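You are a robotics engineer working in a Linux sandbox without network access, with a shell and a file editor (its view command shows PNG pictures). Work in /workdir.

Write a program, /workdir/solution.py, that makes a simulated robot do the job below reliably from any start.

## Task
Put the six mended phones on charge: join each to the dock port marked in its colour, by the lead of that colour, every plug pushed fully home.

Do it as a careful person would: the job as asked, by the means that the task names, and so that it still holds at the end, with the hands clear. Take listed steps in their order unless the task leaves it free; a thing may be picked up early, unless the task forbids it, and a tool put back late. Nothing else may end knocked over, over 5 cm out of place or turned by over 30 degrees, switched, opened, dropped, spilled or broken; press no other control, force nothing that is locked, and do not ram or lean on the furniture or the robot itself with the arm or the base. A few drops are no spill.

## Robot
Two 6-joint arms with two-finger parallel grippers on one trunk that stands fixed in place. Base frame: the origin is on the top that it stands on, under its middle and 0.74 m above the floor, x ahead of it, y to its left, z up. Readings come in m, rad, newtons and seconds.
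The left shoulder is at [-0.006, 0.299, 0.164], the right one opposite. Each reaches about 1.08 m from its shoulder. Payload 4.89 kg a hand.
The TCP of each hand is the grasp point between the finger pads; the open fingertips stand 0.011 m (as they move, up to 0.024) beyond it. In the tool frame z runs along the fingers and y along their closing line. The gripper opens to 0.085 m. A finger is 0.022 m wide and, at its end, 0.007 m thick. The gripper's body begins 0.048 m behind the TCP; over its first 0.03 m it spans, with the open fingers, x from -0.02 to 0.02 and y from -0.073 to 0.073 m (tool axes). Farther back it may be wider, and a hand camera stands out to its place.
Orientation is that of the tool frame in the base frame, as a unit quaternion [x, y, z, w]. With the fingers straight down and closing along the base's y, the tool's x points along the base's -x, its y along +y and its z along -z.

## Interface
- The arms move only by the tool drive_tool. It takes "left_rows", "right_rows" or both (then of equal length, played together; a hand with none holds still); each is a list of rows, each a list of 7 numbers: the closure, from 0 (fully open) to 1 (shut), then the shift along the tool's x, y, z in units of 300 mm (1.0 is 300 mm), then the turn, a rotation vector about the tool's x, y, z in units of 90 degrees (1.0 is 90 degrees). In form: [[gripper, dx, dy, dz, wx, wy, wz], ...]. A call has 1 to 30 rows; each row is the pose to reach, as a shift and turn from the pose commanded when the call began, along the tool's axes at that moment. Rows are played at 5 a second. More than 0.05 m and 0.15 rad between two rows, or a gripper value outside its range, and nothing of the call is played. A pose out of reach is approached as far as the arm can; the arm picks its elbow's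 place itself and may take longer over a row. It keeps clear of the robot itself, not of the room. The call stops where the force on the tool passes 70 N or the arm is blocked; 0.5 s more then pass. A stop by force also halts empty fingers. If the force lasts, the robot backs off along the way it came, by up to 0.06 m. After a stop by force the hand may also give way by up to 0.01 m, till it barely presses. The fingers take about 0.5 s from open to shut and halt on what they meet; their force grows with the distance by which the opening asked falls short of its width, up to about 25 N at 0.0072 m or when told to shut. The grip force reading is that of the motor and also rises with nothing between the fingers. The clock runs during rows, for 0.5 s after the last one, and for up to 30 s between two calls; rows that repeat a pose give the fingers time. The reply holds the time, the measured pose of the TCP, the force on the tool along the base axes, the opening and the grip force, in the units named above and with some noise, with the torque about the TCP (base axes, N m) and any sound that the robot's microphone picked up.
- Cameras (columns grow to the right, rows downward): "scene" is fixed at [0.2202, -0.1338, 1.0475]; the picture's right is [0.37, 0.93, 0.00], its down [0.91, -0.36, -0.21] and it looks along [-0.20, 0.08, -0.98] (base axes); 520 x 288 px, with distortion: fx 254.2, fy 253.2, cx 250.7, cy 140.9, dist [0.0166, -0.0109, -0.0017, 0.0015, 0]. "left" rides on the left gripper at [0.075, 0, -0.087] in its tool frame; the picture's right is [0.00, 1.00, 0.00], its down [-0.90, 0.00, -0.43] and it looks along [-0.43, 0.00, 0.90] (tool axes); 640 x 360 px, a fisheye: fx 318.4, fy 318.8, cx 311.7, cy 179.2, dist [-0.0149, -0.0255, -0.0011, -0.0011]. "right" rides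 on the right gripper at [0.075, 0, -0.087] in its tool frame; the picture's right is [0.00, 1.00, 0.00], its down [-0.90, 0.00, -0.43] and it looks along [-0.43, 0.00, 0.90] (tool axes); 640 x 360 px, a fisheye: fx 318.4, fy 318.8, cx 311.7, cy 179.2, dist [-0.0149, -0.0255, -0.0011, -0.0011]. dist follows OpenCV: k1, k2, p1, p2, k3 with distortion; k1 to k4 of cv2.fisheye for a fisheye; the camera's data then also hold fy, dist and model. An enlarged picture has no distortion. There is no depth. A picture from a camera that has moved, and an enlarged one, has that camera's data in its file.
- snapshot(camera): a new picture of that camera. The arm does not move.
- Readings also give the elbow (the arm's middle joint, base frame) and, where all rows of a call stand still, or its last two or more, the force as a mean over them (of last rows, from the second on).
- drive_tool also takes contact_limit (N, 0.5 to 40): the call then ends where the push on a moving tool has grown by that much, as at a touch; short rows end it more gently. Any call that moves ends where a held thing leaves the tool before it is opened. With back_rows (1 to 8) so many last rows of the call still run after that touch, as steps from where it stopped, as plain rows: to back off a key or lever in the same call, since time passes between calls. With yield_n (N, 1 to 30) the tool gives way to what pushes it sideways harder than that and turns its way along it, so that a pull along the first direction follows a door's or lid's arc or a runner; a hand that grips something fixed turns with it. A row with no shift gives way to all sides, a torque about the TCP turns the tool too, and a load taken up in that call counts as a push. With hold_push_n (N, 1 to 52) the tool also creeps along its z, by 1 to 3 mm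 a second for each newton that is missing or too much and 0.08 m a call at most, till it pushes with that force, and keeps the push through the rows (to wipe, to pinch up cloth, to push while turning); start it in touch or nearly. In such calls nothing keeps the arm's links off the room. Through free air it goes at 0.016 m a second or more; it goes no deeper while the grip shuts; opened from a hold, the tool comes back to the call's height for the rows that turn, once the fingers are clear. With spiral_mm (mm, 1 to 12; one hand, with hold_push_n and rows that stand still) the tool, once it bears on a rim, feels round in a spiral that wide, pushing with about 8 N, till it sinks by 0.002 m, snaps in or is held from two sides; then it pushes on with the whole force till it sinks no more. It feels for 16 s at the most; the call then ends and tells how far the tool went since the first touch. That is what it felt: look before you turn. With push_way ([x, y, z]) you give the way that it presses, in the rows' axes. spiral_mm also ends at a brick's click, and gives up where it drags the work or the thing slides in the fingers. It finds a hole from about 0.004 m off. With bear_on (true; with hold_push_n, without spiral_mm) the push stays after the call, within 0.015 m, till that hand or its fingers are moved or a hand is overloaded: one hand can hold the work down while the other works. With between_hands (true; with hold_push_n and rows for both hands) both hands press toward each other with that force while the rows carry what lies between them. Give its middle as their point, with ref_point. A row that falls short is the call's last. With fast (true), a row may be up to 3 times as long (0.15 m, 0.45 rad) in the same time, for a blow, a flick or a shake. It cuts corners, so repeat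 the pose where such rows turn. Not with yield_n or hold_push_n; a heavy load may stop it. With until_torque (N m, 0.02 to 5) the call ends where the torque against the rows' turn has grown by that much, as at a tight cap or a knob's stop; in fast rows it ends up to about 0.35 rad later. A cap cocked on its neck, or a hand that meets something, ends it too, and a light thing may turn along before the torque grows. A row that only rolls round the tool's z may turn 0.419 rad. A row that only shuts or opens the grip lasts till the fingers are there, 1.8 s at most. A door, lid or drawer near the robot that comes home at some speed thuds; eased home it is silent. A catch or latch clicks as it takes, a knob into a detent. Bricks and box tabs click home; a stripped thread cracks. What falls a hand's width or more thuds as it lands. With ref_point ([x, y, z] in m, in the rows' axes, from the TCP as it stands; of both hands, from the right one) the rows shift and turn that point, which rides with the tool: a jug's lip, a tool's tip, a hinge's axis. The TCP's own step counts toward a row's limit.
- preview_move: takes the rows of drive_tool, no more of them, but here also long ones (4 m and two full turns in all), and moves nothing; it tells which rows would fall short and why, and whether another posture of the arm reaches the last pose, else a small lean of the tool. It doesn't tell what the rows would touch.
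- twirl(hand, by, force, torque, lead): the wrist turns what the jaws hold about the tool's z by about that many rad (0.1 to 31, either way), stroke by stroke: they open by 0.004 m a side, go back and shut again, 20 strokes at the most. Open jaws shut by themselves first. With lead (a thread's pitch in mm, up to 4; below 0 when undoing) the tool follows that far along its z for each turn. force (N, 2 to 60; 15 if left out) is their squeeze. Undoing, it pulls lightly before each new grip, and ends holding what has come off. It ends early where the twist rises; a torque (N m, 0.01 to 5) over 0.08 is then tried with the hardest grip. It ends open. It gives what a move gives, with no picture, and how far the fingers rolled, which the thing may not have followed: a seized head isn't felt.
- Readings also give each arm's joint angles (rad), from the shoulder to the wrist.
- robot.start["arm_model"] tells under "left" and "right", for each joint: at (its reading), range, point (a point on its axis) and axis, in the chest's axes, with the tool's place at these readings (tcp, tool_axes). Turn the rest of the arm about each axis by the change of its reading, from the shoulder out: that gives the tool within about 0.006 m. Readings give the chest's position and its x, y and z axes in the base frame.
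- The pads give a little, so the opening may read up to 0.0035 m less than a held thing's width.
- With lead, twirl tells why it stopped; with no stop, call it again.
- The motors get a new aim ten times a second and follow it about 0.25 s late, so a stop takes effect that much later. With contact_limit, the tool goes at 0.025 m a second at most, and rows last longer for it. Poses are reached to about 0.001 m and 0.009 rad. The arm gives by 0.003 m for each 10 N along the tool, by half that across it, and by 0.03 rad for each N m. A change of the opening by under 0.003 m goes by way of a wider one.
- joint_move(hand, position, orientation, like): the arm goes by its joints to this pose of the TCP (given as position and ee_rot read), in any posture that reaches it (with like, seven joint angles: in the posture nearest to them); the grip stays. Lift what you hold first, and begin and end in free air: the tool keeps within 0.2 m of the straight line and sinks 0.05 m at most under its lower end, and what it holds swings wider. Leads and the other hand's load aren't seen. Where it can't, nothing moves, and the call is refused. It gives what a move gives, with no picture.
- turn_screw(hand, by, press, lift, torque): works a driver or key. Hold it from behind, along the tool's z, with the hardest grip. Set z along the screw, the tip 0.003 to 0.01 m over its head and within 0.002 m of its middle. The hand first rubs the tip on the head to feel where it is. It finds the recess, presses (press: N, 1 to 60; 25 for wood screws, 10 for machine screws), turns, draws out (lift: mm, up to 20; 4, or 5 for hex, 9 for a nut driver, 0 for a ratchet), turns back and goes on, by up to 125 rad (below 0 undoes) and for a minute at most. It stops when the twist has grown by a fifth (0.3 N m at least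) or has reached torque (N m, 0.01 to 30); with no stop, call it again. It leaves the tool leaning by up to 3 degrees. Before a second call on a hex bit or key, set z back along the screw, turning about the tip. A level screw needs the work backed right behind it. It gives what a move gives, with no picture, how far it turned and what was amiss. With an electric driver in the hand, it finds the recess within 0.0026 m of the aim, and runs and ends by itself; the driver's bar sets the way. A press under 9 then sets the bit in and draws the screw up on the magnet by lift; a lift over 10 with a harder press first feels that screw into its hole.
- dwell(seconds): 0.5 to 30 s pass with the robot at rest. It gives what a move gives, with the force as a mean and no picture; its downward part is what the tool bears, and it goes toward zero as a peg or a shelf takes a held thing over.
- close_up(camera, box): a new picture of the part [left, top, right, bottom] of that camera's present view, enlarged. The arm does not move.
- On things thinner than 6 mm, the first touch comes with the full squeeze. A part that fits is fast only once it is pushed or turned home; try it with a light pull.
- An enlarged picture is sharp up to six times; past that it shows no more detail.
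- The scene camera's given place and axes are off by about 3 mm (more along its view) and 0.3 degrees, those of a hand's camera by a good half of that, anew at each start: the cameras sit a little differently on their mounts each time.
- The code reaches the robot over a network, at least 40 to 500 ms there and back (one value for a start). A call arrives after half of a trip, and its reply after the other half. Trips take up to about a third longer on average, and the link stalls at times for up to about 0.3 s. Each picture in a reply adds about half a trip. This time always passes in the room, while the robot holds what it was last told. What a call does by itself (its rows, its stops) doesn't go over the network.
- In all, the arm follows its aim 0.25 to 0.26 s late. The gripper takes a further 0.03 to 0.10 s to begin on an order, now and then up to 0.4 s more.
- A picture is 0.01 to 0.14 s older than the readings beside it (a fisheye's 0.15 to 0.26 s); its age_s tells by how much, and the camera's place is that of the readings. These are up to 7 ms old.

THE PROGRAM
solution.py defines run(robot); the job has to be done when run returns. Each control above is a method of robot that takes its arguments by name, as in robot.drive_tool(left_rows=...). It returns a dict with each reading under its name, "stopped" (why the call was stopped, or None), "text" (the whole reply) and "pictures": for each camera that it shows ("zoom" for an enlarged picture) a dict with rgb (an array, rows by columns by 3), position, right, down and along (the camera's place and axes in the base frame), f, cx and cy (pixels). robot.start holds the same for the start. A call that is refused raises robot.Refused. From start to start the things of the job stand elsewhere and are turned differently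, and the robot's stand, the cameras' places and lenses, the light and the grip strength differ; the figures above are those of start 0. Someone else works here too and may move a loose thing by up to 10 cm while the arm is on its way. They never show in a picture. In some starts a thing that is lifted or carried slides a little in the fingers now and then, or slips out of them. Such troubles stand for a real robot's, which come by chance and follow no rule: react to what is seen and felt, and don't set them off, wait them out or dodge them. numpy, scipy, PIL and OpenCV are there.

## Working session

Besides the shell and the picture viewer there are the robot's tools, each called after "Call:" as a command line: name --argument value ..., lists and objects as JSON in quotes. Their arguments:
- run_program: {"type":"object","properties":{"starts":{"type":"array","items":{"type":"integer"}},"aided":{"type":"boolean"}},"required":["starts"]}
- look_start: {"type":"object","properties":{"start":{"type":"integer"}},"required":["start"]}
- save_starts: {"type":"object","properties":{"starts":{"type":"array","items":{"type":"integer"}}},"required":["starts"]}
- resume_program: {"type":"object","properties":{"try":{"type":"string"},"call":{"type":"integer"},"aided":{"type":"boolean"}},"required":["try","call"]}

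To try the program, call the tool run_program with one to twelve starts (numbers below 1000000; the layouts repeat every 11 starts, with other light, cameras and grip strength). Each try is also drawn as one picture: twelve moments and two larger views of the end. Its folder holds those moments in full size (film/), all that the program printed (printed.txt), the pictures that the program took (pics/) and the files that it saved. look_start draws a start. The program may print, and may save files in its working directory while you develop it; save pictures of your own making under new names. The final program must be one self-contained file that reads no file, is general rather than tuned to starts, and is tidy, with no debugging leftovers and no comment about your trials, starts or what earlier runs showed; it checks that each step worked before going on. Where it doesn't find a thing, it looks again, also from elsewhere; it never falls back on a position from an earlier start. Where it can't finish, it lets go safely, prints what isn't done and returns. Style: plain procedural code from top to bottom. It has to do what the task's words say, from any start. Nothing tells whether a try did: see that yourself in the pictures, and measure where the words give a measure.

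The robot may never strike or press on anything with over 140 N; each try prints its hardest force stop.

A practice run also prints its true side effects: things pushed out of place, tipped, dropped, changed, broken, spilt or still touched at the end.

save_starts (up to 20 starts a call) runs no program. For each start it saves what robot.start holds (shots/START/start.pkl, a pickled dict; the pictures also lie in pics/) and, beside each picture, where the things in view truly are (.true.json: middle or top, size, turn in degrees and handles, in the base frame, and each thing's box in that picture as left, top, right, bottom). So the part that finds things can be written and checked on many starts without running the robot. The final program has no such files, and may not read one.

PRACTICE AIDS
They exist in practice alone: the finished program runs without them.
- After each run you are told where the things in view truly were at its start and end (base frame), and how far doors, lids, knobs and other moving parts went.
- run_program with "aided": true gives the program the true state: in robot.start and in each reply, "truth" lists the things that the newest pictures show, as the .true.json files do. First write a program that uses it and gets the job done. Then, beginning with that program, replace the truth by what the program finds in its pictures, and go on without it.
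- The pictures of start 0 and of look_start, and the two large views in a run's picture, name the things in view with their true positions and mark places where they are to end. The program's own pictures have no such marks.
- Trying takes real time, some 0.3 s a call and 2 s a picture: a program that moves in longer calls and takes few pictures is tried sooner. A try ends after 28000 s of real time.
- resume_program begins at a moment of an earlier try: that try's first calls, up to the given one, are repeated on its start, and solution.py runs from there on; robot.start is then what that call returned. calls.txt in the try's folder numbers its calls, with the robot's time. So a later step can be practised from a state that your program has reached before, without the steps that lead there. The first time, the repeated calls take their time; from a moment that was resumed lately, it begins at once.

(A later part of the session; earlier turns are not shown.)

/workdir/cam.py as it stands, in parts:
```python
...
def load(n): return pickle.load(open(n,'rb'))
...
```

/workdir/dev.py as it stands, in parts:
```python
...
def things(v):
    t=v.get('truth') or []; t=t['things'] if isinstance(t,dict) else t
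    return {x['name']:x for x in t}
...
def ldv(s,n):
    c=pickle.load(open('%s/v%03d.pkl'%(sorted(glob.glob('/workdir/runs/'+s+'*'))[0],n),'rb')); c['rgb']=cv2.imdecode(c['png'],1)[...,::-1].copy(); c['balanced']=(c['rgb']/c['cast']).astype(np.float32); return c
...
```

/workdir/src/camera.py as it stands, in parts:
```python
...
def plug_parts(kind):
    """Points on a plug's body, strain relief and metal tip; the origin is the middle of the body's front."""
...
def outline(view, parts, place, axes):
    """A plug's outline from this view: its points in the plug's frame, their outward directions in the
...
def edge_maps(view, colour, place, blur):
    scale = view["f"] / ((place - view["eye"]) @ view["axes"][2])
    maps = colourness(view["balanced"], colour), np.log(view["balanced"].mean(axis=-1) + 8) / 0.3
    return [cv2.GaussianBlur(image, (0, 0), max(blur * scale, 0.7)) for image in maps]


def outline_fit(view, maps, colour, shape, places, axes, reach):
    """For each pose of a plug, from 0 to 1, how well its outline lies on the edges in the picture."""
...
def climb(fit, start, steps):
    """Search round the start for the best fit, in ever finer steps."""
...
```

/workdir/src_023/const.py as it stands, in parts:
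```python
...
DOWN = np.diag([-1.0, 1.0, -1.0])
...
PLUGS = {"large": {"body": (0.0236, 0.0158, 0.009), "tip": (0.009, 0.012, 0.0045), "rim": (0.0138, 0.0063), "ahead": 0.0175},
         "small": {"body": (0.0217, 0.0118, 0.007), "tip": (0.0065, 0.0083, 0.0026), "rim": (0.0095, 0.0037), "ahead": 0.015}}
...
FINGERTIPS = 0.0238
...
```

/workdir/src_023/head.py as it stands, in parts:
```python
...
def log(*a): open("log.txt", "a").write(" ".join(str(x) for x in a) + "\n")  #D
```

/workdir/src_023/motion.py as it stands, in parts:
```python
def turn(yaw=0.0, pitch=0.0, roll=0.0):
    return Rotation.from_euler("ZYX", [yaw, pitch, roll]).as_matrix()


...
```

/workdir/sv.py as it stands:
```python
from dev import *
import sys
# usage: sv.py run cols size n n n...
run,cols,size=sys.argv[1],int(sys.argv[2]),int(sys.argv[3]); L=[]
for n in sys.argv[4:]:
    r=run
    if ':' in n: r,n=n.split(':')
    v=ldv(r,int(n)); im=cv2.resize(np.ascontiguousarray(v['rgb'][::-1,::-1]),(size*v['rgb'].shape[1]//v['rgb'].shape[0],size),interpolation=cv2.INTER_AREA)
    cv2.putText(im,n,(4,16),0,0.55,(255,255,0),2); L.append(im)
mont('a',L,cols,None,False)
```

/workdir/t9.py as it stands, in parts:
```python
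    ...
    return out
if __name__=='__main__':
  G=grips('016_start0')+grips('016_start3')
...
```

```bash
cd /workdir && cat > t14.py <<'E'
from dev import *
D=pickle.load(open('held.pkl','rb'))
R=[]
for d in D:
    if d['centre'] is None: continue
    v=ldv(d['run'],d['v']); k=d['kind']; b,tp=PLUGS[k]['body'][0],PLUGS[k]['tip'][0]
    p=np.radians(90-d['tilt']); tip=d['centre']+turn(0,p)[:,0]*(tp+b+0.008)/2
    t=things(v)
    z={'large':0.03,'small':0.07}[k]
    R.append((d['run'],d['v'],k,d['gp'],d['short'],d['tilt'],*np.round((tip-[0.2197-0.008,0,z])[[0,2]]*1000,1),d['touch']))
for k in PLUGS:
    A=np.array([r[5:8] for r in R if r[2]==k and r[0]<'025'],float); print(k,len(A),np.percentile(A,[0,2,10,50,90,98,100],axis=0).T)
for r in R:
    if abs(r[5]-90)>6 or abs(r[7])>2.5 or abs(r[6])>3: print(r)
E
python t14.py
```

```text
large 139 [[ 82.     84.76   86.     90.     93.     99.    107.   ]
 [ -7.4    -2.448  -1.4    -0.4     0.6     1.6     2.6  ]
 [ -3.8    -3.024  -1.46    0.      1.62    2.544   3.9  ]]
small 104 [[77.    83.06  86.    90.    91.    92.94  97.   ]
 [-2.6   -2.57  -1.6    0.4    1.4    4.4    4.4  ]
 [-2.2   -1.976 -1.     0.     1.     2.282  3.   ]]
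('023_start12', 41, 'large', 9.0, 0.0, 97.0, np.float64(0.4), np.float64(-0.5), '[ 1.4 -0.7 -0.2]')
('023_start13', 38, 'large', 0.0, 0.7, 85.0, np.float64(1.5), np.float64(-3.8), '[ 0.5 -0.2 -0.3]')
('023_start13', 52, 'large', 9.0, -0.2, 97.0, np.float64(-0.6), np.float64(-0.5), '[2.7 0.5 0.5]')
('023_start14', 82, 'small', -9.0, 0.3, 91.0, np.float64(3.4), np.float64(1.3), '[-1.8 -0.3 -1.2]')
('023_start16', 69, 'small', 0.0, 0.4, 91.0, np.float64(3.4), np.float64(1.3), '[-2.2 -0.1 -1.2]')
('023_start18', 90, 'small', 0.0, 0.4, 80.0, np.float64(-1.9), np.float64(-1.1), '[ 1.3 -0.6  0.6]')
('023_start19', 41, 'large', 0.0, -0.2, 107.0, np.float64(-1.3), np.float64(3.9), '[ 0.3 -0.1 -1. ]')
('023_start19', 48, 'large', 9.0, 0.4, 99.0, np.float64(1.4), np.float64(0.2), '[-1.9  0.5 -1.3]')
('023_start20', 27, 'large', 0.0, 0.6, 95.0, np.float64(-0.5), np.float64(3.8), '[ 1.9  0.8 -1.2]')
('023_start21', 83, 'small', 0.0, -0.7, 90.0, np.float64(4.4), np.float64(-1.0), '[-5.5 -0.8  0.3]')
('024_start23', 41, 'large', 9.0, 0.0, 99.0, np.float64(-1.6), np.float64(1.2), '[ 0.7 -0.3 -0.1]')
('024_start23', 89, 'small', 0.0, 0.2, 90.0, np.float64(0.4), np.float64(3.0), '[-1.1 -0.5  0. ]')
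('024_start23', 134, 'small', 0.0, 0.5, 97.0, np.float64(-0.7), np.float64(-0.8), '[1.  0.4 0.5]')
('024_start24', 42, 'large', 0.0, 0.7, 84.0, np.float64(-1.5), np.float64(-3.1), '[ 0.7  0.6 -0.7]')
('024_start24', 56, 'large', 9.0, 0.0, 102.0, np.float64(0.2), np.float64(-0.8), '[ 1.9  0.4 -0.5]')
('024_start26', 91, 'small', 0.0, -0.4, 89.0, np.float64(4.4), np.float64(-0.3), '[-4.9 -0.4  0.2]')
('024_start28', 27, 'large', 0.0, -0.4, 91.0, np.float64(-0.4), np.float64(-2.6), '[-0.2  0.5  0.2]')
('024_start28', 55, 'large', 0.0, 0.1, 90.0, np.float64(-0.4), np.float64(-3.0), '[ 0.5 -0.2 -0.3]')
('024_start28', 69, 'large', 0.0, 0.2, 85.0, np.float64(-0.5), np.float64(-2.8), '[ 0.3  0.6 -0.4]')
('024_start28', 76, 'small', 0.0, 0.1, 90.0, np.float64(-1.6), np.float64(3.0), '[1.6 0.4 0.2]')
('024_start28', 161, 'large', 0.0, -0.0, 82.0, np.float64(-2.6), np.float64(-1.8), '[-11.2   0.5  -0.1]')
('024_start28', 172, 'large', 0.0, -0.5, 92.0, np.float64(-7.4), np.float64(1.7), '[-15.7   0.2  -0.9]')
('024_start28', 179, 'large', 0.0, -0.0, 91.0, np.float64(-7.4), np.float64(2.4), '[-14.2  -0.9  -0.6]')
('024_start28', 190, 'large', 0.0, 0.7, 90.0, np.float64(-2.4), np.float64(3.0), '[-9.3 -0.4 -0.3]')
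('024_start29', 91, 'small', 0.0, 0.2, 77.0, np.float64(-2.1), np.float64(-2.1), '[0.6 0.1 0.6]')
('024_start30', 48, 'large', 9.0, 0.2, 97.0, np.float64(-0.6), np.float64(-0.5), '[1.1 0.5 0.5]')
('024_start31', 55, 'large', -17.0, 0.8, 93.0, np.float64(0.6), np.float64(-2.9), '[-0.4  0.4 -0.4]')
('024_start31', 69, 'large', 0.0, -0.3, 86.0, np.float64(-0.4), np.float64(-3.4), '[ 0.8 -0.6 -0. ]')
('024_start31', 83, 'small', 0.0, 0.5, 90.0, np.float64(4.4), np.float64(2.0), '[-3.7  0.1  0.3]')
('024_start32', 91, 'small', 0.0, 0.7, 89.0, np.float64(4.4), np.float64(-0.3), '[-3.8  0.2  0.3]')
('024_start33', 112, 'small', 0.0, -0.1, 83.0, np.float64(-0.7), np.float64(-2.2), '[ 0.3 -0.1  0.6]')
('025_start34', 41, 'large', 9.0, -0.1, 98.0, np.float64(-0.6), np.float64(-3.2), '[ 0.3 -1.2  0.7]')
('025_start34', 62, 'large', 0.0, 0.4, 85.0, np.float64(-0.5), np.float64(-4.8), '[ 0.1  0.9 -0.4]')
('025_start34', 69, 'large', 0.0, -0.3, 87.0, np.float64(0.6), np.float64(-9.1), '[-0.3  0.1  0.3]')
('025_start34', 76, 'large', 0.0, -0.3, 82.0, np.float64(-1.6), np.float64(-0.8), '[ 2.1 -0.6  0.7]')
('025_start34', 90, 'small', 0.0, 0.6, 89.0, np.float64(0.4), np.float64(-3.3), '[ 0.5 -0.6 -0.7]')
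('025_start34', 111, 'small', 0.0, -0.0, 75.0, np.float64(-3.2), np.float64(-3.7), '[3.1 0.2 0.5]')
('025_start34', 131, 'small', 0.0, 0.1, 90.0, np.float64(0.4), np.float64(6.0), '[-0.1 -0.9 -0.1]')
('025_start34', 138, 'small', 0.0, 0.1, 90.0, np.float64(-2.6), np.float64(5.0), '[1.5 0.5 0. ]')
('025_start35', 38, 'large', 0.0, 0.7, 90.0, np.float64(-1.4), np.float64(-3.0), '[ 1.   0.5 -0.1]')
('025_start35', 59, 'large', 0.0, 0.4, 90.0, np.float64(-1.4), np.float64(-3.0), '[ 0.3  0.  -0.1]')
('025_start35', 73, 'large', 0.0, 0.6, 84.0, np.float64(0.5), np.float64(-8.1), '[ 0.1  0.1 -0.3]')
('025_start35', 86, 'large', 0.0, 1.2, 81.0, np.float64(-0.6), np.float64(-1.2), '[2.6 0.1 0.7]')
('025_start35', 127, 'small', -17.0, 0.9, 73.0, np.float64(-13.4), np.float64(-2.3), '[3.  0.1 0.9]')
('025_start36', 27, 'large', 0.0, -0.3, 90.0, np.float64(-0.4), np.float64(3.0), '[ 1.1 -0.8 -1.6]')
('025_start36', 34, 'large', 0.0, -0.3, 90.0, np.float64(-0.4), np.float64(-5.0), '[ 0.3 -0.3  0.4]')
('025_start36', 55, 'large', 0.0, 0.7, 85.0, np.float64(0.5), np.float64(-4.8), '[ 0.3  0.1 -0.5]')
('025_start36', 62, 'large', 0.0, 0.8, 87.0, np.float64(0.6), np.float64(-7.1), '[-0.  -0.3  0.2]')
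('025_start36', 76, 'large', 0.0, -0.1, 81.0, np.float64(-1.6), np.float64(-2.2), '[ 1.5 -0.3 -0.1]')
('025_start36', 104, 'small', 0.0, -0.7, 89.0, np.float64(3.4), np.float64(-4.3), '[-2.2  0.3 -0.5]')
('025_start36', 111, 'small', 0.0, 0.4, 78.0, np.float64(-2.0), np.float64(-0.8), '[-0.3 -0.3  0.5]')
('025_start36', 125, 'small', 0.0, 0.2, 88.0, np.float64(-0.6), np.float64(5.4), '[ 0.6 -0.9 -0. ]')
('025_start36', 132, 'small', 0.0, -0.2, 90.0, np.float64(-0.6), np.float64(4.0), '[ 1.   0.3 -0.5]')
('025_start37', 34, 'large', 0.0, 0.4, 92.0, np.float64(-1.4), np.float64(5.7), '[ 0.9 -0.  -0.5]')
('025_start37', 64, 'large', 0.0, -0.2, 86.0, np.float64(-1.4), np.float64(6.6), '[ 1.1  0.2 -0.5]')
('025_start37', 81, 'small', 0.0, -0.3, 91.0, np.float64(-0.6), np.float64(-3.7), '[ 1.3  0.3 -0.6]')
('025_start37', 95, 'small', 0.0, 0.9, 90.0, np.float64(-0.6), np.float64(3.0), '[ 1.  -0.7 -0.3]')
('025_start37', 115, 'small', -9.0, 0.1, 75.0, np.float64(-13.2), np.float64(-2.7), '[ 3.8 -0.9  1.6]')
('025_start37', 122, 'small', 0.0, 0.7, 90.0, np.float64(-0.6), np.float64(-6.0), '[ 1.1 -0.2 -0.2]')
('025_start37', 129, 'small', 0.0, -0.0, 88.0, np.float64(-0.6), np.float64(-3.6), '[1.  0.  0.6]')
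('025_start38', 34, 'large', 0.0, -0.3, 94.0, np.float64(-7.4), np.float64(-1.6), '[ 8.1 -0.3 -0.3]')
('025_start38', 62, 'large', 0.0, 0.8, 98.0, np.float64(0.4), np.float64(3.8), '[ 2.1 -0.6 -1.3]')
('025_start38', 213, 'large', 0.0, -0.2, 98.0, np.float64(-0.6), np.float64(3.8), '[1.3 0.5 0. ]')
('025_start38', 233, 'small', 0.0, -0.2, 90.0, np.float64(4.4), np.float64(0.0), '[-1.7 -0.1  0.3]')
('025_start38', 257, 'small', -9.0, 0.5, 75.0, np.float64(-2.2), np.float64(1.3), '[ 3.1 -0.4 -1.2]')
('025_start38', 262, 'large', 0.0, 0.3, 96.0, np.float64(-0.5), np.float64(4.1), '[-0.3 -0.5 -0.4]')
('025_start39', 34, 'large', 0.0, 0.8, 93.0, np.float64(-8.4), np.float64(2.1), '[ 8.2  0.  -1.4]')
('025_start39', 97, 'small', 0.0, 0.4, 90.0, np.float64(-8.6), np.float64(-1.0), '[6.2 0.7 0.2]')
('025_start39', 132, 'large', -17.0, 0.5, 72.0, np.float64(-4.4), np.float64(-3.3), '[4.5 0.6 0. ]')
('025_start39', 139, 'large', -9.0, 0.2, 71.0, np.float64(-4.5), np.float64(-3.6), '[ 5.   0.4 -0.7]')
('025_start39', 146, 'large', -9.0, -0.1, 73.0, np.float64(-3.3), np.float64(-2.9), '[ 4.1  0.1 -0.1]')
('025_start39', 153, 'large', -9.0, 0.2, 72.0, np.float64(-5.4), np.float64(-3.3), '[-2.2 -0.4 -0.3]')
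('025_start39', 160, 'large', -9.0, -0.2, 73.0, np.float64(-4.3), np.float64(-2.9), '[-0.9  0.3 -0.4]')
('025_start39', 167, 'large', -9.0, 0.7, 73.0, np.float64(-3.3), np.float64(-2.9), '[4.8 0.8 2.2]')
('025_start40', 27, 'large', 0.0, -0.0, 90.0, np.float64(-8.4), np.float64(0.0), '[ 8.9  0.6 -0.4]')
('025_start40', 34, 'large', 0.0, 0.5, 100.0, np.float64(-1.7), np.float64(3.5), '[ 1.3 -0.3 -0.4]')
('025_start40', 90, 'small', 0.0, -0.0, 82.0, np.float64(-1.8), np.float64(-1.5), '[-0.   0.3  0.4]')
('025_start40', 118, 'small', 0.0, 0.9, 90.0, np.float64(-9.6), np.float64(-1.0), '[ 6.3 -0.6 -0.5]')
('025_start41', 34, 'large', 0.0, -0.2, 91.0, np.float64(-0.4), np.float64(3.4), '[ 0.6 -0.2 -0.5]')
('025_start41', 73, 'large', 0.0, 0.5, 91.0, np.float64(-1.4), np.float64(4.4), '[1.5 0.  0.2]')
('025_start41', 80, 'large', 0.0, 0.9, 87.0, np.float64(-0.4), np.float64(6.9), '[ 0.5  0.2 -0.5]')
('025_start41', 87, 'small', 0.0, 0.1, 82.0, np.float64(-0.8), np.float64(-4.5), '[0.6 0.  0.2]')
('025_start41', 101, 'small', 0.0, 0.3, 89.0, np.float64(0.4), np.float64(2.7), '[-0.3  0.1 -0.3]')
('025_start41', 115, 'small', 0.0, 0.3, 67.0, np.float64(-5.0), np.float64(-3.1), '[ 5.8 -0.1  0.1]')
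('025_start41', 136, 'small', -9.0, -0.4, 59.0, np.float64(-18.2), np.float64(-4.3), '[ 6.4 -1.   0.1]')
('025_start41', 159, 'small', 0.0, 0.1, 90.0, np.float64(-1.6), np.float64(-4.0), '[ 1.  -0.2 -0.3]')
('025_start41', 167, 'small', 0.0, -0.0, 90.0, np.float64(-0.6), np.float64(-6.0), '[ 0.4  0.1 -0.1]')
('025_start42', 69, 'small', 0.0, -0.7, 90.0, np.float64(-3.6), np.float64(-2.0), '[2.9 0.4 0. ]')
('025_start42', 83, 'small', 0.0, -0.1, 90.0, np.float64(-7.6), np.float64(-1.0), '[ 6.8 -0.2  0.2]')
('025_start42', 97, 'small', -17.0, 0.1, 90.0, np.float64(-4.6), np.float64(-1.0), '[-0.2  0.3  0.2]')
('025_start42', 111, 'small', 0.0, 0.1, 86.0, np.float64(-7.6), np.float64(-1.3), '[7.5 0.3 0.4]')
('025_start43', 34, 'large', 0.0, 0.3, 94.0, np.float64(-1.4), np.float64(4.4), '[1.7 0.2 1.2]')
('025_start43', 48, 'large', 0.0, 0.7, 113.0, np.float64(-1.0), np.float64(0.9), '[ 1.5  0.5 -0.2]')
('025_start43', 69, 'large', 0.0, -0.2, 87.0, np.float64(0.6), np.float64(5.9), '[-0.3 -0.4 -0.4]')
('025_start43', 77, 'large', 0.0, 0.3, 113.0, np.float64(-4.0), np.float64(14.9), '[ 3.8 -0.4  0.1]')
('025_start43', 85, 'large', 0.0, -0.3, 110.0, np.float64(-4.6), np.float64(12.9), '[ 4.3 -0.8  0.2]')
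('025_start43', 92, 'large', 0.0, 0.5, 118.0, np.float64(-5.8), np.float64(18.5), '[ 4.6  0.2 -0.2]')
('025_start43', 99, 'large', 0.0, 0.7, 118.0, np.float64(-5.8), np.float64(17.5), '[ 4.2 -0.4  0.2]')
('025_start43', 106, 'large', 0.0, 0.4, 100.0, np.float64(-1.7), np.float64(6.5), '[ 1.8 -0.5 -0.7]')
('025_start43', 113, 'small', 0.0, 1.2, 91.0, np.float64(2.4), np.float64(4.3), '[-2.5  0.2 -0.2]')
('025_start43', 120, 'small', 0.0, -0.3, 90.0, np.float64(-1.6), np.float64(-3.0), '[ 1.5 -0.1 -0.4]')
('025_start43', 141, 'small', 0.0, 0.3, 68.0, np.float64(-3.9), np.float64(-3.8), '[ 4.1 -0.2 -0.7]')
('025_start43', 148, 'small', 0.0, 0.6, 90.0, np.float64(0.4), np.float64(-7.0), '[ 0.   0.1 -0.3]')
('025_start43', 170, 'small', 0.0, 0.5, 90.0, np.float64(-0.6), np.float64(-3.0), '[ 0.9 -0.2 -0.1]')
```

```bash
cd /workdir && python sv.py 024_start23 4 380 41 89 134 025_start43:48 025_start41:115 025_start39:97 025_start40:27 025_start39:132
```

```text
(no output)
```

View /workdir/v/a.png

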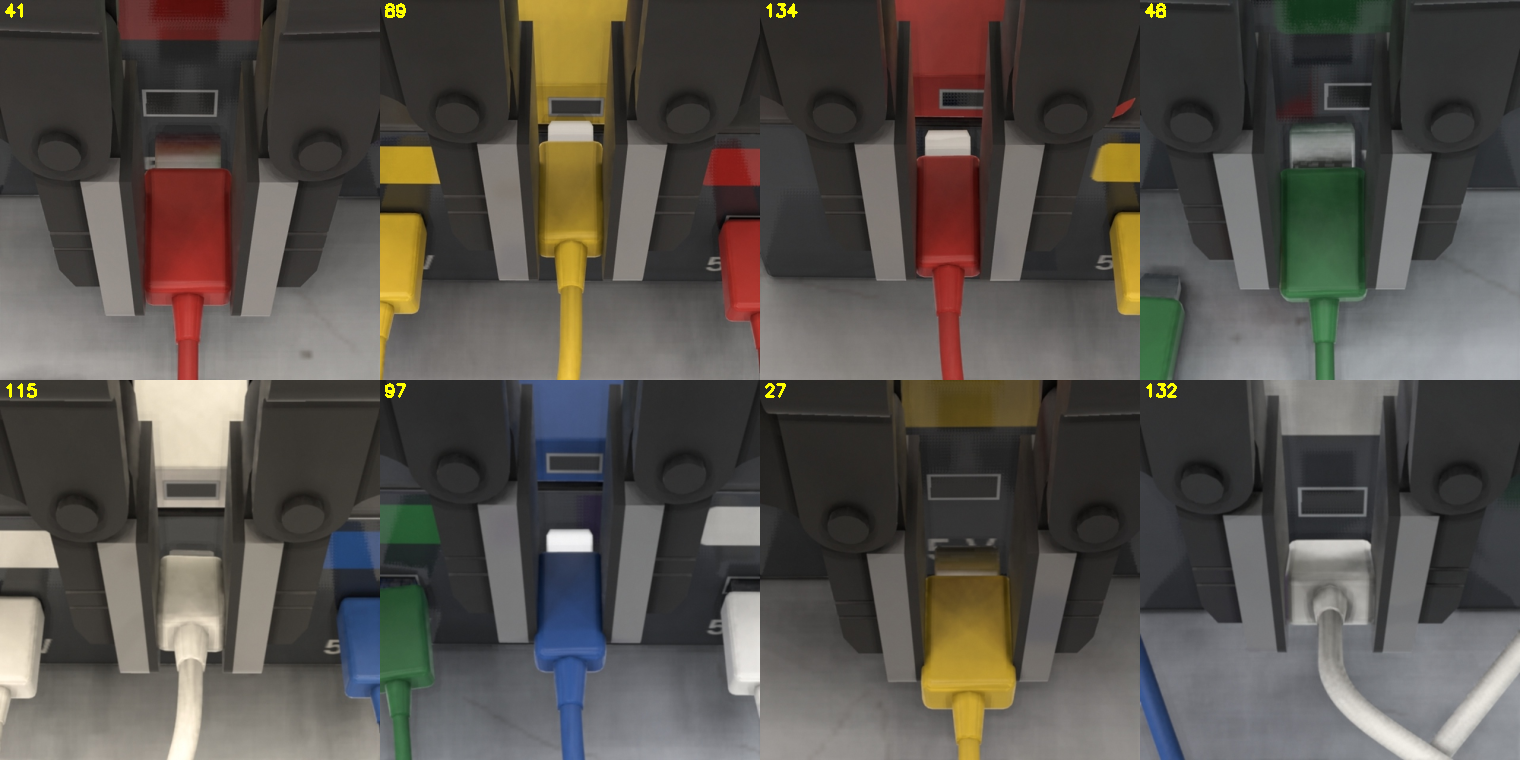

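```bash
cd /workdir && cat > t15.py <<'E'
from dev import *
import sys
def fit_held(view, colour, kind, place, yaw, pitch):
    """How far the held plug has slid forward and pivoted nose down between the fingers, and how well that fits."""
    parts, ahead = plug_parts(kind), PLUGS[kind]["ahead"] - 0.002
    pivot = place - turn(yaw, pitch)[:, 0] * ahead
    levels = [(edge_maps(view, colour, place, blur), reach, step) for blur, reach, step in ((0.0004, 0.0009, 1), (0.00015, 0.0004, 0.4))]

    def poses(trials):
        axes = Rotation.from_euler("ZY", np.c_[np.full(len(trials), yaw), pitch + trials[:, 1]]).as_matrix()
        return pivot + axes[:, :, 0] * (ahead + trials[:, :1]) + axes[:, :, 1] * trials[:, 2:], axes

    fits = []
    for found in product((-0.008, -0.004, 0, 0.004), (-0.35, 0, 0.35), (0,)):
        found = np.array(found)
        for maps, reach, step in levels:
            shape = outline(view, parts, *(column[0] for column in poses(found[None])))
            found, score = climb(lambda trials: outline_fit(view, maps, colour, shape, *poses(trials), reach), found, step * np.array([0.0008, 0.06, 0.0004]))
        fits.append((score, *found[:2]))
    return max(fits)
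if __name__=='__main__':
  D=pickle.load(open('held.pkl','rb')); R=[]
  for d in D:
    if d['centre'] is None: continue
    v=ldv(d['run'],d['v']); k=d['kind']; b,tp=PLUGS[k]['body'][0],PLUGS[k]['tip'][0]
    gp=np.radians(d['gp']); hp=Rotation.from_matrix(v['tool']@DOWN).as_euler('ZYX')
    floor=0; tips=0.0003+0.011*abs(np.sin(gp))+d['short']/1000
    off=turn(0,gp).T@np.array([0,0,PLUGS[k]['body'][2]/2-tips])-[0,0,FINGERTIPS]+turn(0,-gp)[:,0]*PLUGS[k]['ahead']
    place=v['tcp']+turn(*hp)@off; p0=hp[1]-gp
    t0=time.time(); s,slide,dp=fit_held(v,d['colour'],k,place,hp[0],p0)
    a=PLUGS[k]['ahead']-0.002; piv=place-turn(hp[0],p0)[:,0]*a
    tip=piv+turn(hp[0],p0+dp)[:,0]*(a+slide+tp); tip0=place+turn(hp[0],p0)[:,0]*tp
    p=np.radians(90-d['tilt']); T=d['centre']+turn(0,p)[:,0]*(tp+b+0.008)/2
    R.append((d['run'],d['v'],d['colour'],k,round(s,2),round(slide*1000,1),round(np.degrees(dp)),round(np.degrees(p-p0)),*np.round((tip-T)[[0,2]]*1000,1).tolist(),*np.round((tip0-T)[[0,2]]*1000,1).tolist()))
  print(time.time()-t0)
  pickle.dump(R,open('held_fit.pkl','wb'))
  for k in PLUGS:
    A=np.array([(r[4],r[6]-r[7],*r[8:]) for r in R if r[3]==k],float); print(k,len(A),np.percentile(A,[0,2,10,50,90,98,100],axis=0).T,sep='\n')
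  for r in R:
    if abs(r[6]-r[7])>6 or abs(r[9])>2.2 or abs(r[8])>3 or abs(r[7])>12 or abs(r[10])>3.5: print(r)
E
time python t15.py
```

```text
0.26351046562194824
large
219
[[  0.36     0.5508   0.62     0.7      0.812    0.85     0.89  ]
 [-32.      -5.64    -1.       2.       4.       7.      27.    ]
 [ -7.1     -1.164   -0.7      0.4      1.7      4.92     6.5   ]
 [ -8.5     -4.164   -2.5     -1.       0.3      1.328   12.8   ]
 [ -2.5     -1.6     -0.6      0.5      2.12     5.556    9.6   ]
 [-18.6     -5.08    -1.1      0.2      1.3      2.5      3.6   ]]
small
163
[[  0.51    0.64    0.68    0.75    0.798   0.82    0.89 ]
 [-25.    -14.52    0.      2.      4.      5.      8.   ]
 [ -1.8    -1.4    -0.88    0.4     1.88    5.404   8.7  ]
 [ -8.     -4.076  -2.     -1.1    -0.2     5.144   8.7  ]
 [ -5.9    -4.108  -2.5     0.1     1.9     7.62    9.7  ]
 [ -2.2    -1.376  -0.7     0.      0.9     2.252   3.7  ]]
('023_start11', 62, 'blue', 'large', 0.71, np.float64(0.0), 5, 4, 2.1, -2.8, 2.2, -0.8)
('023_start12', 55, 'white', 'large', 0.81, np.float64(-0.1), 6, 2, 0.1, -2.4, 0.4, 0.2)
('023_start13', 52, 'white', 'large', 0.78, np.float64(-0.1), 8, 1, 0.1, -2.8, -0.0, 0.8)
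('023_start14', 89, 'white', 'small', 0.72, np.float64(2.1), 5, -1, 3.1, -1.7, 1.0, 0.1)
('023_start15', 41, 'green', 'large', 0.65, np.float64(1.0), 6, 0, 0.7, -2.5, -0.1, 0.2)
('023_start15', 69, 'white', 'large', 0.82, np.float64(1.2), 7, 6, 0.6, -2.5, -0.4, 0.7)
('023_start16', 104, 'red', 'small', 0.79, np.float64(1.3), 6, 5, 2.6, -2.3, 1.5, 0.1)
('023_start18', 90, 'white', 'small', 0.7, np.float64(3.6), 9, 10, 5.1, -2.7, 1.8, 0.9)
('023_start19', 41, 'green', 'large', 0.62, np.float64(-0.5), 5, -17, 1.2, -5.3, 1.8, -3.0)
('023_start19', 48, 'white', 'large', 0.75, np.float64(1.6), -33, -1, -7.1, 12.8, -2.5, -0.9)
('023_start19', 76, 'white', 'small', 0.67, np.float64(4.8), 7, -1, 5.5, -1.8, 0.8, 1.1)
('023_start21', 83, 'white', 'small', 0.77, np.float64(3.8), -12, 0, -1.0, 6.2, -4.3, 1.2)
('024_start22', 77, 'white', 'small', 0.73, np.float64(2.4), -24, 0, -0.8, 8.7, -1.2, -0.3)
('024_start24', 49, 'green', 'large', 0.65, np.float64(-0.1), 4, -2, -0.1, -2.3, 0.0, -0.6)
('024_start24', 56, 'white', 'large', 0.82, np.float64(-0.0), 8, -4, 0.3, -3.8, 0.1, -0.6)
('024_start24', 74, 'white', 'large', 0.81, np.float64(-2.6), -10, -5, -1.0, 2.8, 1.9, -0.9)
('024_start25', 41, 'green', 'large', 0.72, np.float64(-0.6), 3, -1, -0.4, -2.4, 0.2, -1.1)
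('024_start25', 105, 'blue', 'small', 0.76, np.float64(1.0), 6, 2, -0.5, -2.5, -1.5, -0.6)
('024_start26', 91, 'white', 'small', 0.68, np.float64(4.2), -14, 1, -0.9, 6.6, -4.4, 0.8)
('024_start27', 62, 'blue', 'large', 0.7, np.float64(-0.0), 7, 3, 2.2, -3.0, 2.4, 0.1)
('024_start28', 161, 'green', 'large', 0.72, np.float64(2.2), 9, 8, 2.1, -2.8, 0.2, 1.3)
('024_start28', 172, 'green', 'large', 0.54, np.float64(0.3), 2, -1, 1.7, -3.6, 1.4, -2.7)
('024_start28', 179, 'green', 'large', 0.51, np.float64(2.6), 1, 0, 4.2, -3.0, 1.6, -2.7)
('024_start28', 190, 'green', 'large', 0.53, np.float64(1.5), -8, 0, 2.7, 1.4, 1.5, -2.3)
('024_start29', 91, 'white', 'small', 0.79, np.float64(2.1), 0, 13, 3.9, 1.2, 1.8, 1.2)
('024_start30', 48, 'white', 'large', 0.73, np.float64(-1.5), 7, 1, -0.4, -2.7, 0.9, 0.3)
('024_start31', 83, 'yellow', 'small', 0.68, np.float64(4.6), 2, 0, -0.0, -0.9, -4.6, 0.0)
('024_start32', 77, 'white', 'small', 0.68, np.float64(3.5), -19, 0, -0.7, 7.6, -2.9, -0.0)
('024_start32', 91, 'yellow', 'small', 0.66, np.float64(6.8), 3, 1, 0.9, -1.2, -5.9, -0.0)
('025_start34', 111, 'yellow', 'small', 0.73, np.float64(1.6), 14, 15, 3.3, -2.8, 2.3, 2.3)
('025_start35', 86, 'blue', 'large', 0.64, np.float64(2.0), 9, 9, 1.7, -2.7, -0.0, 1.3)
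('025_start35', 127, 'yellow', 'small', 0.62, np.float64(6.5), 14, 17, 7.5, -4.0, 1.8, 2.4)
('025_start36', 76, 'blue', 'large', 0.75, np.float64(1.4), 10, 9, 1.3, -3.1, 0.3, 1.5)
('025_start36', 111, 'yellow', 'small', 0.71, np.float64(1.3), 10, 12, 2.9, -2.8, 1.9, 0.7)
('025_start37', 81, 'white', 'small', 0.74, np.float64(-2.1), 6, -1, -0.8, -1.2, 1.4, 0.5)
('025_start37', 115, 'white', 'small', 0.78, np.float64(3.6), 14, 15, 4.6, -4.4, 1.7, 1.1)
('025_start37', 159, 'red', 'small', 0.76, np.float64(0.2), 8, 6, 0.1, -2.6, 0.1, 0.1)
('025_start38', 34, 'yellow', 'large', 0.72, np.float64(-8.3), -2, -4, -1.1, 0.7, 7.2, 0.2)
('025_start38', 257, 'green', 'small', 0.51, np.float64(4.1), -10, 15, 7.0, 1.8, 3.2, -2.2)
('025_start39', 34, 'yellow', 'large', 0.74, np.float64(-9.0), -5, -3, -0.5, 0.4, 8.5, -1.0)
('025_start39', 48, 'green', 'large', 0.68, np.float64(-0.4), 5, -1, -0.9, -2.5, -0.4, -0.4)
('025_start39', 97, 'blue', 'small', 0.65, np.float64(-10.2), 5, 0, -1.4, -0.7, 8.8, 0.1)
('025_start39', 132, 'white', 'large', 0.78, np.float64(3.0), 17, 18, 5.9, -5.0, 4.0, 2.9)
('025_start39', 139, 'white', 'large', 0.88, np.float64(3.2), 14, 19, 6.2, -3.1, 3.8, 3.4)
('025_start39', 146, 'white', 'large', 0.85, np.float64(2.5), 12, 17, 5.1, -3.1, 3.1, 2.5)
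('025_start39', 153, 'white', 'large', 0.84, np.float64(-1.5), 16, 17, 2.8, -4.1, 5.3, 2.4)
('025_start39', 160, 'white', 'large', 0.83, np.float64(-1.2), 17, 17, 2.7, -4.2, 4.9, 2.5)
('025_start39', 167, 'white', 'large', 0.87, np.float64(2.2), 11, 17, 5.1, -2.8, 3.5, 2.4)
('025_start40', 27, 'yellow', 'large', 0.73, np.float64(-8.8), 3, 0, 0.7, -0.3, 9.6, 0.4)
('025_start40', 34, 'red', 'large', 0.66, np.float64(-1.7), -3, -10, 0.1, -1.8, 1.8, -2.9)
('025_start40', 118, 'blue', 'small', 0.71, np.float64(-9.6), 4, 0, -1.1, -0.7, 8.5, -0.1)
('025_start41', 80, 'blue', 'large', 0.73, np.float64(0.5), 5, 3, 2.2, -2.7, 1.9, -0.4)
('025_start41', 115, 'white', 'small', 0.8, np.float64(0.0), 23, 23, 3.3, -5.6, 4.9, 2.1)
('025_start41', 136, 'white', 'small', 0.89, np.float64(5.5), 28, 31, 8.7, -8.0, 6.1, 3.7)
('025_start41', 141, 'white', 'large', 0.8, np.float64(-1.2), 7, 0, 0.1, -1.3, 1.5, 1.4)
('025_start42', 83, 'green', 'small', 0.79, np.float64(-9.4), 3, 0, 0.3, -0.6, 9.7, -0.1)
('025_start42', 111, 'red', 'small', 0.81, np.float64(-6.2), 6, 4, 1.8, -1.7, 8.1, -0.2)
('025_start43', 48, 'green', 'large', 0.57, np.float64(-5.4), 4, -23, -1.6, -2.7, 3.8, -1.3)
('025_start43', 77, 'green', 'large', 0.63, np.float64(1.4), -29, -23, 2.7, -2.5, 4.6, -15.0)
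('025_start43', 85, 'green', 'large', 0.77, np.float64(0.5), -34, -20, 0.5, 2.1, 4.3, -11.9)
('025_start43', 92, 'green', 'large', 0.36, np.float64(1.5), -22, -28, 6.5, -8.5, 6.9, -18.1)
('025_start43', 99, 'green', 'large', 0.39, np.float64(1.9), -28, -28, 4.6, -6.3, 5.7, -18.6)
('025_start43', 141, 'white', 'small', 0.71, np.float64(1.0), 19, 22, 3.9, -4.1, 3.9, 2.4)
real	1m51.061s
user	1m44.627s
sys	0m1.144s
```

```bash
cd /workdir && cat > t16.py <<'E'
import glob,re,numpy as np
R=[]
for d in sorted(glob.glob('runs/02[345]*')):
    L=open(d+'/log.txt').read().split('\n')
    for i,l in enumerate(L):
        if l.startswith('STEP') and 'None' not in l: step=re.findall(r"'(\w+)'",l); P=[]; T=None
        if l.startswith('    view'): v=int(l.split()[1])
        if l.startswith('  grip'): m=re.search(r', (\d+)\)\]',l); tilt=m and int(m[1])
        if l.startswith('  touch'): T=float(l.replace('[',' ').split()[1])
        if l.startswith('  pushed') and T is not None: a=l.replace('[',' ').replace(']',' ').split(); P.append((int(a[1]),a[2]=='True',float(a[3])))
        if l.startswith('DONE') and P: R.append((d[5:],v,step[1],step[2],tilt,T,P))
for k,n in (('large',9),('small',6.5)):
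    for run in ('023','024','025'):
        A=np.array([(r[6][-1][2]-n,r[6][-1][2]-r[5]-n) for r in R if r[3]==k and r[0][:3]==run and len(r[6])<=2]); print(k,run,len(A),np.percentile(A,[0,3,10,50,90,97,100],axis=0).T.round(1).tolist())
for r in R:
    n=9 if r[3]=='large' else 6.5
    if r[0]<'025' and (r[6][-1][2]-n>2 or r[6][-1][2]-r[5]-n<-1.5 or len(r[6])>2): print(r)
S=[]
for d in sorted(glob.glob('runs/024*')):
    for l in open(d+'/log.txt'):
        if l.startswith('  seat'): a=l.split(); S.append((a[2]=='large',float(a[3]),float(a[4])))
S=np.array(S)
for k in (0,1): print(np.percentile(S[S[:,0]==k][:,1:],[0,3,10,50,90,97,100],axis=0).T)
E
python t16.py; grep -h -A12 "  touch" runs/024_start22/log.txt | head -14 | cut -c1-330
```

```text
large 023 64 [[-1.7, -1.2, -1.0, 0.2, 1.2, 1.8, 2.6], [-4.2, -4.0, -3.4, -0.4, 0.9, 1.2, 1.8]]
large 024 73 [[-4.3, -1.1, -0.1, 0.5, 1.2, 1.6, 1.9], [-2.7, -2.4, -2.3, -0.6, 0.7, 1.0, 1.3]]
large 025 45 [[-1.4, -0.6, 0.0, 0.6, 1.1, 1.6, 1.7], [-2.5, -2.3, -2.0, 0.0, 0.8, 1.0, 1.0]]
small 023 55 [[-5.1, -4.2, -2.8, -0.5, 0.6, 1.1, 1.8], [-3.4, -2.9, -2.5, -1.7, 0.7, 0.9, 2.4]]
small 024 50 [[-2.8, -1.5, -0.8, 0.7, 1.6, 2.2, 3.1], [-0.8, -0.7, -0.6, -0.2, 2.0, 2.3, 2.4]]
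small 025 29 [[-2.2, -1.3, -0.7, 0.9, 3.1, 13.0, 13.5], [-0.9, -0.7, -0.6, 0.6, 4.5, 9.3, 10.5]]
('023_start11', 27, 'yellow', 'large', 90, 0.6, [(8, True, 7.5)])
('023_start11', 48, 'purple', 'large', None, 2.1, [(8, True, 8.0)])
('023_start11', 62, 'blue', 'large', 86, 2.2, [(8, True, 9.7)])
('023_start11', 104, 'red', 'small', 90, 3.1, [(8, True, 6.3)])
('023_start12', 17, 'purple', 'large', None, 2.7, [(8, True, 8.4)])
('023_start12', 34, 'yellow', 'large', 91, 2.9, [(8, True, 8.6)])
('023_start12', 48, 'green', 'large', 90, 1.8, [(8, False, 6.9), (17, True, 11.6)])
('023_start12', 76, 'yellow', 'small', 91, -0.6, [(8, True, 3.8)])
('023_start12', 83, 'green', 'small', 90, 2.1, [(8, True, 6.0)])
('023_start12', 104, 'red', 'small', 90, 2.8, [(8, True, 7.2)])
('023_start13', 52, 'white', 'large', 97, 2.7, [(8, True, 8.5)])
('023_start13', 73, 'white', 'small', 90, 1.0, [(8, True, 4.8)])
('023_start14', 27, 'yellow', 'large', 90, 3.5, [(8, True, 9.0)])
('023_start14', 34, 'red', 'large', 90, 2.7, [(8, True, 8.6)])
('023_start14', 48, 'purple', 'large', None, 2.3, [(8, True, 8.2)])
('023_start14', 62, 'blue', 'large', 90, 3.2, [(8, True, 8.9)])
('023_start14', 82, 'yellow', 'small', 91, -1.8, [(8, True, 2.3)])
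('023_start14', 110, 'red', 'small', 88, 1.1, [(8, True, 5.2)])
('023_start15', 69, 'white', 'large', 84, 1.0, [(8, False, 9.3), (17, True, 11.1)])
('023_start15', 103, 'purple', 'large', None, 2.1, [(8, True, 8.5)])
('023_start16', 34, 'yellow', 'large', 90, 2.7, [(8, True, 9.3)])
('023_start16', 48, 'green', 'large', 90, 3.2, [(8, True, 8.3)])
('023_start16', 62, 'blue', 'large', 86, 0.4, [(8, False, 8.2), (17, False, 9.0), (25, True, 9.1)])
('023_start16', 69, 'white', 'small', 91, -2.2, [(8, True, 2.6)])
('023_start16', 76, 'yellow', 'small', 90, 1.9, [(8, True, 6.2)])
('023_start16', 83, 'green', 'small', 90, 1.2, [(8, True, 5.5)])
('023_start16', 90, 'purple', 'small', None, 2.7, [(8, True, 7.2)])
('023_start16', 104, 'red', 'small', 85, 1.5, [(8, True, 5.5)])
('023_start17', 34, 'yellow', 'large', 90, 3.6, [(8, True, 8.4)])
('023_start17', 69, 'white', 'small', 93, -0.8, [(8, True, 3.5)])
('023_start17', 76, 'yellow', 'small', 90, 2.6, [(8, True, 7.0)])
('023_start17', 90, 'purple', 'small', None, 1.9, [(8, True, 6.3)])
('023_start18', 27, 'yellow', 'large', 90, 2.6, [(8, True, 8.3)])
('023_start18', 41, 'green', 'large', 90, 3.0, [(8, True, 8.0)])
('023_start18', 69, 'white', 'large', 90, 1.3, [(8, True, 8.7)])
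('023_start18', 83, 'yellow', 'small', 90, 1.8, [(8, True, 6.6)])
('023_start18', 97, 'green', 'small', 93, 1.0, [(8, True, 5.7)])
('023_start18', 118, 'red', 'small', 88, 1.2, [(8, True, 5.6)])
('023_start19', 27, 'yellow', 'large', 90, 3.1, [(8, True, 8.6)])
('023_start19', 34, 'red', 'large', 90, 3.0, [(8, True, 9.1)])
('023_start19', 41, 'green', 'large', 107, 0.3, [(8, False, 2.7), (17, False, 4.9), (25, True, 7.9)])
('023_start19', 62, 'blue', 'large', 92, 3.0, [(8, True, 8.5)])
('023_start19', 69, 'green', 'small', 90, 2.2, [(8, True, 5.3)])
('023_start19', 76, 'white', 'small', 91, 1.7, [(8, True, 6.5)])
('023_start19', 104, 'red', 'small', 90, 1.9, [(8, True, 6.2)])
('023_start20', 34, 'red', 'large', 90, 3.1, [(8, True, 7.9)])
('023_start20', 41, 'green', 'large', 90, 3.2, [(8, False, 4.7), (17, True, 9.6)])
('023_start20', 69, 'green', 'small', 90, 1.5, [(8, True, 6.0)])
('023_start20', 83, 'yellow', 'small', 90, -1.6, [(8, True, 2.2)])
('023_start20', 90, 'purple', 'small', None, 1.1, [(8, True, 5.7)])
('023_start20', 104, 'red', 'small', 86, 2.0, [(8, True, 6.4)])
('023_start21', 62, 'blue', 'large', 87, 2.6, [(8, True, 9.1)])
('023_start21', 76, 'green', 'small', 90, 2.8, [(8, True, 7.0)])
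('023_start21', 90, 'yellow', 'small', 90, -0.8, [(8, True, 3.8)])
('023_start21', 104, 'blue', 'small', 90, 1.4, [(8, True, 6.3)])
('023_start21', 111, 'red', 'small', 87, 1.7, [(8, True, 6.1)])
('024_start22', 27, 'yellow', 'large', 90, 2.5, [(11, False, 4.9), (18, True, 9.6)])
('024_start22', 31, 'yellow', 'large', 90, 2.7, [(11, False, 4.7), (8, True, 7.8), (18, True, 9.5)])
('024_start22', 38, 'red', 'large', 91, 4.2, [(11, False, 6.1), (8, True, 9.3), (18, True, 10.5)])
('024_start22', 45, 'green', 'large', 90, 0.9, [(11, False, 3.3), (18, True, 7.9)])
('024_start22', 52, 'purple', 'large', None, 2.4, [(11, False, 4.8), (18, True, 9.3)])
('024_start22', 70, 'white', 'large', 89, 3.1, [(11, False, 4.8), (8, False, 5.2), (18, True, 9.6)])
('024_start23', 17, 'purple', 'large', None, 0.4, [(11, False, 0.8), (8, False, 5.1), (18, True, 9.6)])
('024_start23', 41, 'red', 'large', 99, 0.7, [(11, False, 1.4), (8, False, 5.2), (18, True, 9.3)])
('024_start23', 48, 'green', 'large', 90, -2.0, [(11, False, -1.8), (8, False, 4.3), (18, True, 6.9)])
('024_start23', 68, 'blue', 'large', 88, -0.1, [(11, False, 0.5), (8, True, 7.2), (18, True, 9.4)])
('024_start23', 89, 'yellow', 'small', 90, -1.1, [(11, False, -0.3), (8, False, 2.6), (18, True, 6.1)])
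('024_start23', 96, 'purple', 'small', None, 0.3, [(11, False, 1.1), (8, False, 6.2), (18, False, 6.7), (25, False, 6.6)])
('024_start23', 127, 'blue', 'small', 90, 0.4, [(11, False, 2.3), (8, True, 4.9), (18, True, 6.8)])
('024_start23', 134, 'red', 'small', 97, 1.0, [(11, False, 1.5), (8, False, 3.8), (18, True, 8.0)])
('024_start24', 42, 'red', 'large', 84, 0.7, [(11, False, 1.4), (8, True, 8.2), (18, True, 9.9)])
('024_start24', 56, 'white', 'large', 102, 1.9, [(11, False, 4.0), (18, True, 8.2)])
('024_start24', 63, 'purple', 'large', None, 2.2, [(11, False, 4.5), (18, True, 9.4)])
('024_start24', 74, 'white', 'large', 95, 2.9, [(11, False, 5.0), (18, True, 9.8)])
('024_start25', 27, 'yellow', 'large', 90, 3.2, [(11, False, 5.6), (18, True, 9.9)])
('024_start25', 48, 'purple', 'large', None, 1.8, [(11, False, 4.0), (18, True, 8.9)])
('024_start26', 27, 'yellow', 'large', 90, 2.5, [(11, False, 4.9), (18, True, 9.7)])
('024_start26', 48, 'purple', 'large', None, -1.9, [(11, False, 0.1), (18, True, 4.7)])
('024_start26', 59, 'white', 'large', 88, 2.4, [(11, False, 5.1), (18, True, 9.4)])
('024_start26', 66, 'blue', 'large', 86, 2.9, [(11, False, 5.4), (18, True, 10.1)])
('024_start26', 70, 'yellow', 'large', 90, 2.6, [(11, False, 5.9), (18, True, 9.2)])
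('024_start26', 84, 'green', 'small', 91, 2.3, [(11, False, 4.1), (8, False, 4.8), (18, True, 8.6)])
('024_start26', 98, 'purple', 'small', None, 1.3, [(11, False, 3.2), (8, True, 5.3), (18, True, 7.2)])
('024_start27', 17, 'purple', 'large', None, 2.7, [(11, False, 5.3), (18, True, 9.7)])
('024_start27', 41, 'red', 'large', 90, 3.1, [(11, False, 5.3), (18, True, 9.8)])
('024_start27', 62, 'blue', 'large', 87, 2.7, [(11, False, 5.3), (18, True, 10.2)])
('024_start27', 73, 'green', 'small', 90, 2.2, [(11, False, 4.2), (18, True, 8.7)])
('024_start27', 77, 'purple', 'large', None, 2.1, [(11, False, 5.0), (18, True, 8.9)])
('024_start28', 34, 'red', 'large', 90, -0.1, [(11, False, 0.2), (8, False, 6.0), (18, True, 9.6)])
('024_start28', 55, 'white', 'large', 90, 0.5, [(11, False, 1.0), (8, True, 8.4), (18, True, 9.7)])
('024_start28', 62, 'purple', 'large', None, 0.6, [(11, False, 1.1), (8, False, 5.5), (18, True, 9.9)])
('024_start28', 69, 'blue', 'large', 85, 0.3, [(11, False, 1.0), (8, False, 6.4), (18, True, 9.4)])
('024_start28', 76, 'yellow', 'small', 90, 1.6, [(11, False, 2.1), (8, True, 6.5), (18, True, 8.4)])
('024_start28', 83, 'white', 'small', 90, 1.6, [(11, False, 2.0), (8, True, 6.8), (18, True, 9.0)])
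('024_start28', 90, 'green', 'small', 90, -0.8, [(11, False, -0.4), (8, False, 3.1), (18, True, 6.5)])
('024_start28', 97, 'purple', 'small', None, -0.2, [(11, False, 0.7), (8, False, 5.9), (18, False, 6.4), (25, False, 6.6)])
('024_start28', 161, 'green', 'large', 82, -11.2, [(11, False, -10.7), (8, False, -7.4), (18, False, -6.4), (25, False, -0.1)])
('024_start28', 179, 'green', 'large', 91, -14.2, [(11, False, -14.7), (8, False, -10.7), (18, False, -10.2), (25, False, -9.4)])
('024_start29', 27, 'yellow', 'large', 90, 2.8, [(11, False, 5.2), (18, True, 9.7)])
('024_start29', 31, 'yellow', 'large', 89, 2.6, [(11, False, 4.8), (18, True, 9.6)])
('024_start29', 66, 'purple', 'large', None, 2.2, [(11, False, 4.6), (18, True, 9.4)])
('024_start29', 98, 'yellow', 'small', 90, 2.5, [(11, False, 4.7), (18, True, 8.6)])
('024_start30', 27, 'yellow', 'large', 90, 2.8, [(11, False, 5.4), (18, True, 9.9)])
('024_start30', 62, 'blue', 'large', 89, 2.6, [(11, False, 5.6), (18, True, 10.0)])
('024_start30', 66, 'red', 'large', 92, 1.8, [(11, False, 4.4), (18, True, 8.8)])
('024_start30', 73, 'white', 'small', 92, 0.8, [(11, False, 2.7), (8, True, 5.6), (18, True, 7.1)])
('024_start31', 34, 'red', 'large', 93, 1.8, [(11, False, 2.2), (8, False, 9.1), (18, True, 11.9)])
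('024_start31', 48, 'green', 'large', 86, 3.3, [(11, False, 5.7), (18, True, 10.0)])
('024_start31', 55, 'white', 'large', 93, -0.4, [(11, False, 0.4), (8, True, 8.2), (18, True, 10.3)])
('024_start31', 62, 'purple', 'large', None, -0.1, [(11, False, 0.5), (8, False, 5.7), (18, True, 9.3)])
('024_start31', 69, 'blue', 'large', 86, 0.8, [(11, False, 1.1), (8, False, 8.3), (18, True, 10.3)])
('024_start31', 76, 'white', 'small', 90, 1.2, [(11, False, 1.5), (8, True, 6.3), (18, True, 8.0)])
('024_start31', 83, 'yellow', 'small', 90, -3.7, [(11, False, -3.1), (8, True, 1.8), (18, True, 3.8)])
('024_start32', 41, 'green', 'large', 90, 2.6, [(11, False, 4.6), (8, False, 5.4), (18, True, 9.8)])
('024_start32', 48, 'purple', 'large', None, -0.5, [(11, False, 1.9), (18, True, 6.9)])
('024_start32', 66, 'blue', 'large', 87, 2.5, [(11, False, 4.6), (18, True, 9.0)])
('024_start32', 77, 'white', 'small', 90, -0.7, [(11, False, 1.2), (8, False, 1.4), (18, True, 5.7)])
('024_start32', 91, 'yellow', 'small', 89, -3.8, [(11, False, -1.8), (8, True, 0.6), (18, True, 2.7)])
('024_start32', 98, 'purple', 'small', None, 1.8, [(11, False, 3.7), (8, True, 5.4), (18, True, 7.7)])
('024_start32', 112, 'red', 'small', 90, 2.7, [(11, False, 4.4), (8, False, 4.9), (18, True, 8.6)])
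('024_start33', 27, 'yellow', 'large', 92, 2.6, [(11, False, 4.7), (18, True, 9.8)])
('024_start33', 45, 'green', 'large', 95, 2.3, [(11, False, 4.4), (18, True, 9.1)])
('024_start33', 66, 'blue', 'large', 90, 4.0, [(11, False, 6.5), (18, True, 10.6)])
('024_start33', 77, 'white', 'small', 90, 3.2, [(11, False, 5.3), (18, True, 9.6)])
[[-4.1    -3.389  -2.3    -0.7     0.33    0.978  12.3   ]
 [ 0.      0.6511  0.68    0.74    0.96    0.97    0.98  ]]
[[-4.3  -2.7  -1.6  -0.1   1.2   5.24  8.7 ]
 [ 0.    0.37  0.6   0.67  0.94  0.96  0.97]]
  touch [2.5 0.7 0. ]
    r [0.196  0.1919 0.0497] [0. 0. 0.] err [2.4 0.5 0.2] F [-10.4, 1.0, 0.3] w 0.0159 t 235.7 real 6.6  
  pushed 11 False [4.9 0.4 0.2]
    r [0.1984 0.1924 0.0499] [ 0.  1. -0.] err [ 4.7 -0.1  0.2] F [-17.6, -2.4, 2.9] w 0.0159 t 237.7 real 2.9  ['heard: snap']
  pushed 18 True [9.6 0.3 0.4]
    r [0.2031 0.1923 0.0501] [ 0.  1. -0.] err [0. 0. 0.] F [0.8, 0.2, -1.0] w 0.0256 t 239.4 real 1.7  
    r [0.1991 0.1923 0.128 ] [ 0.  1. -0.] err [ 4.7  0.6 -0.9] F [-0.3, -0.5, -0.2] w 0.0256 t 241.9 real 2.5  
DONE ('right', 'yellow', 'large', 'port')
    preview every row is in reach
    r [0.2    0.1955 0.3   ] [ 0. 15.  0.] err [ 1.3 -0.3 -0.6] F [-0.5, -0.3, -0.5] w 0.0849 t 244.4 real 1.7  
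    view 28
    preview every row is in reach
    r [0.2 0.  0.3] [ 0. 15.  0.] err [ 0.3 -0.2  0.1] F [0.1, -1.2, -0.7] w 0.0849 t 247.1 real 2.0  
--
```

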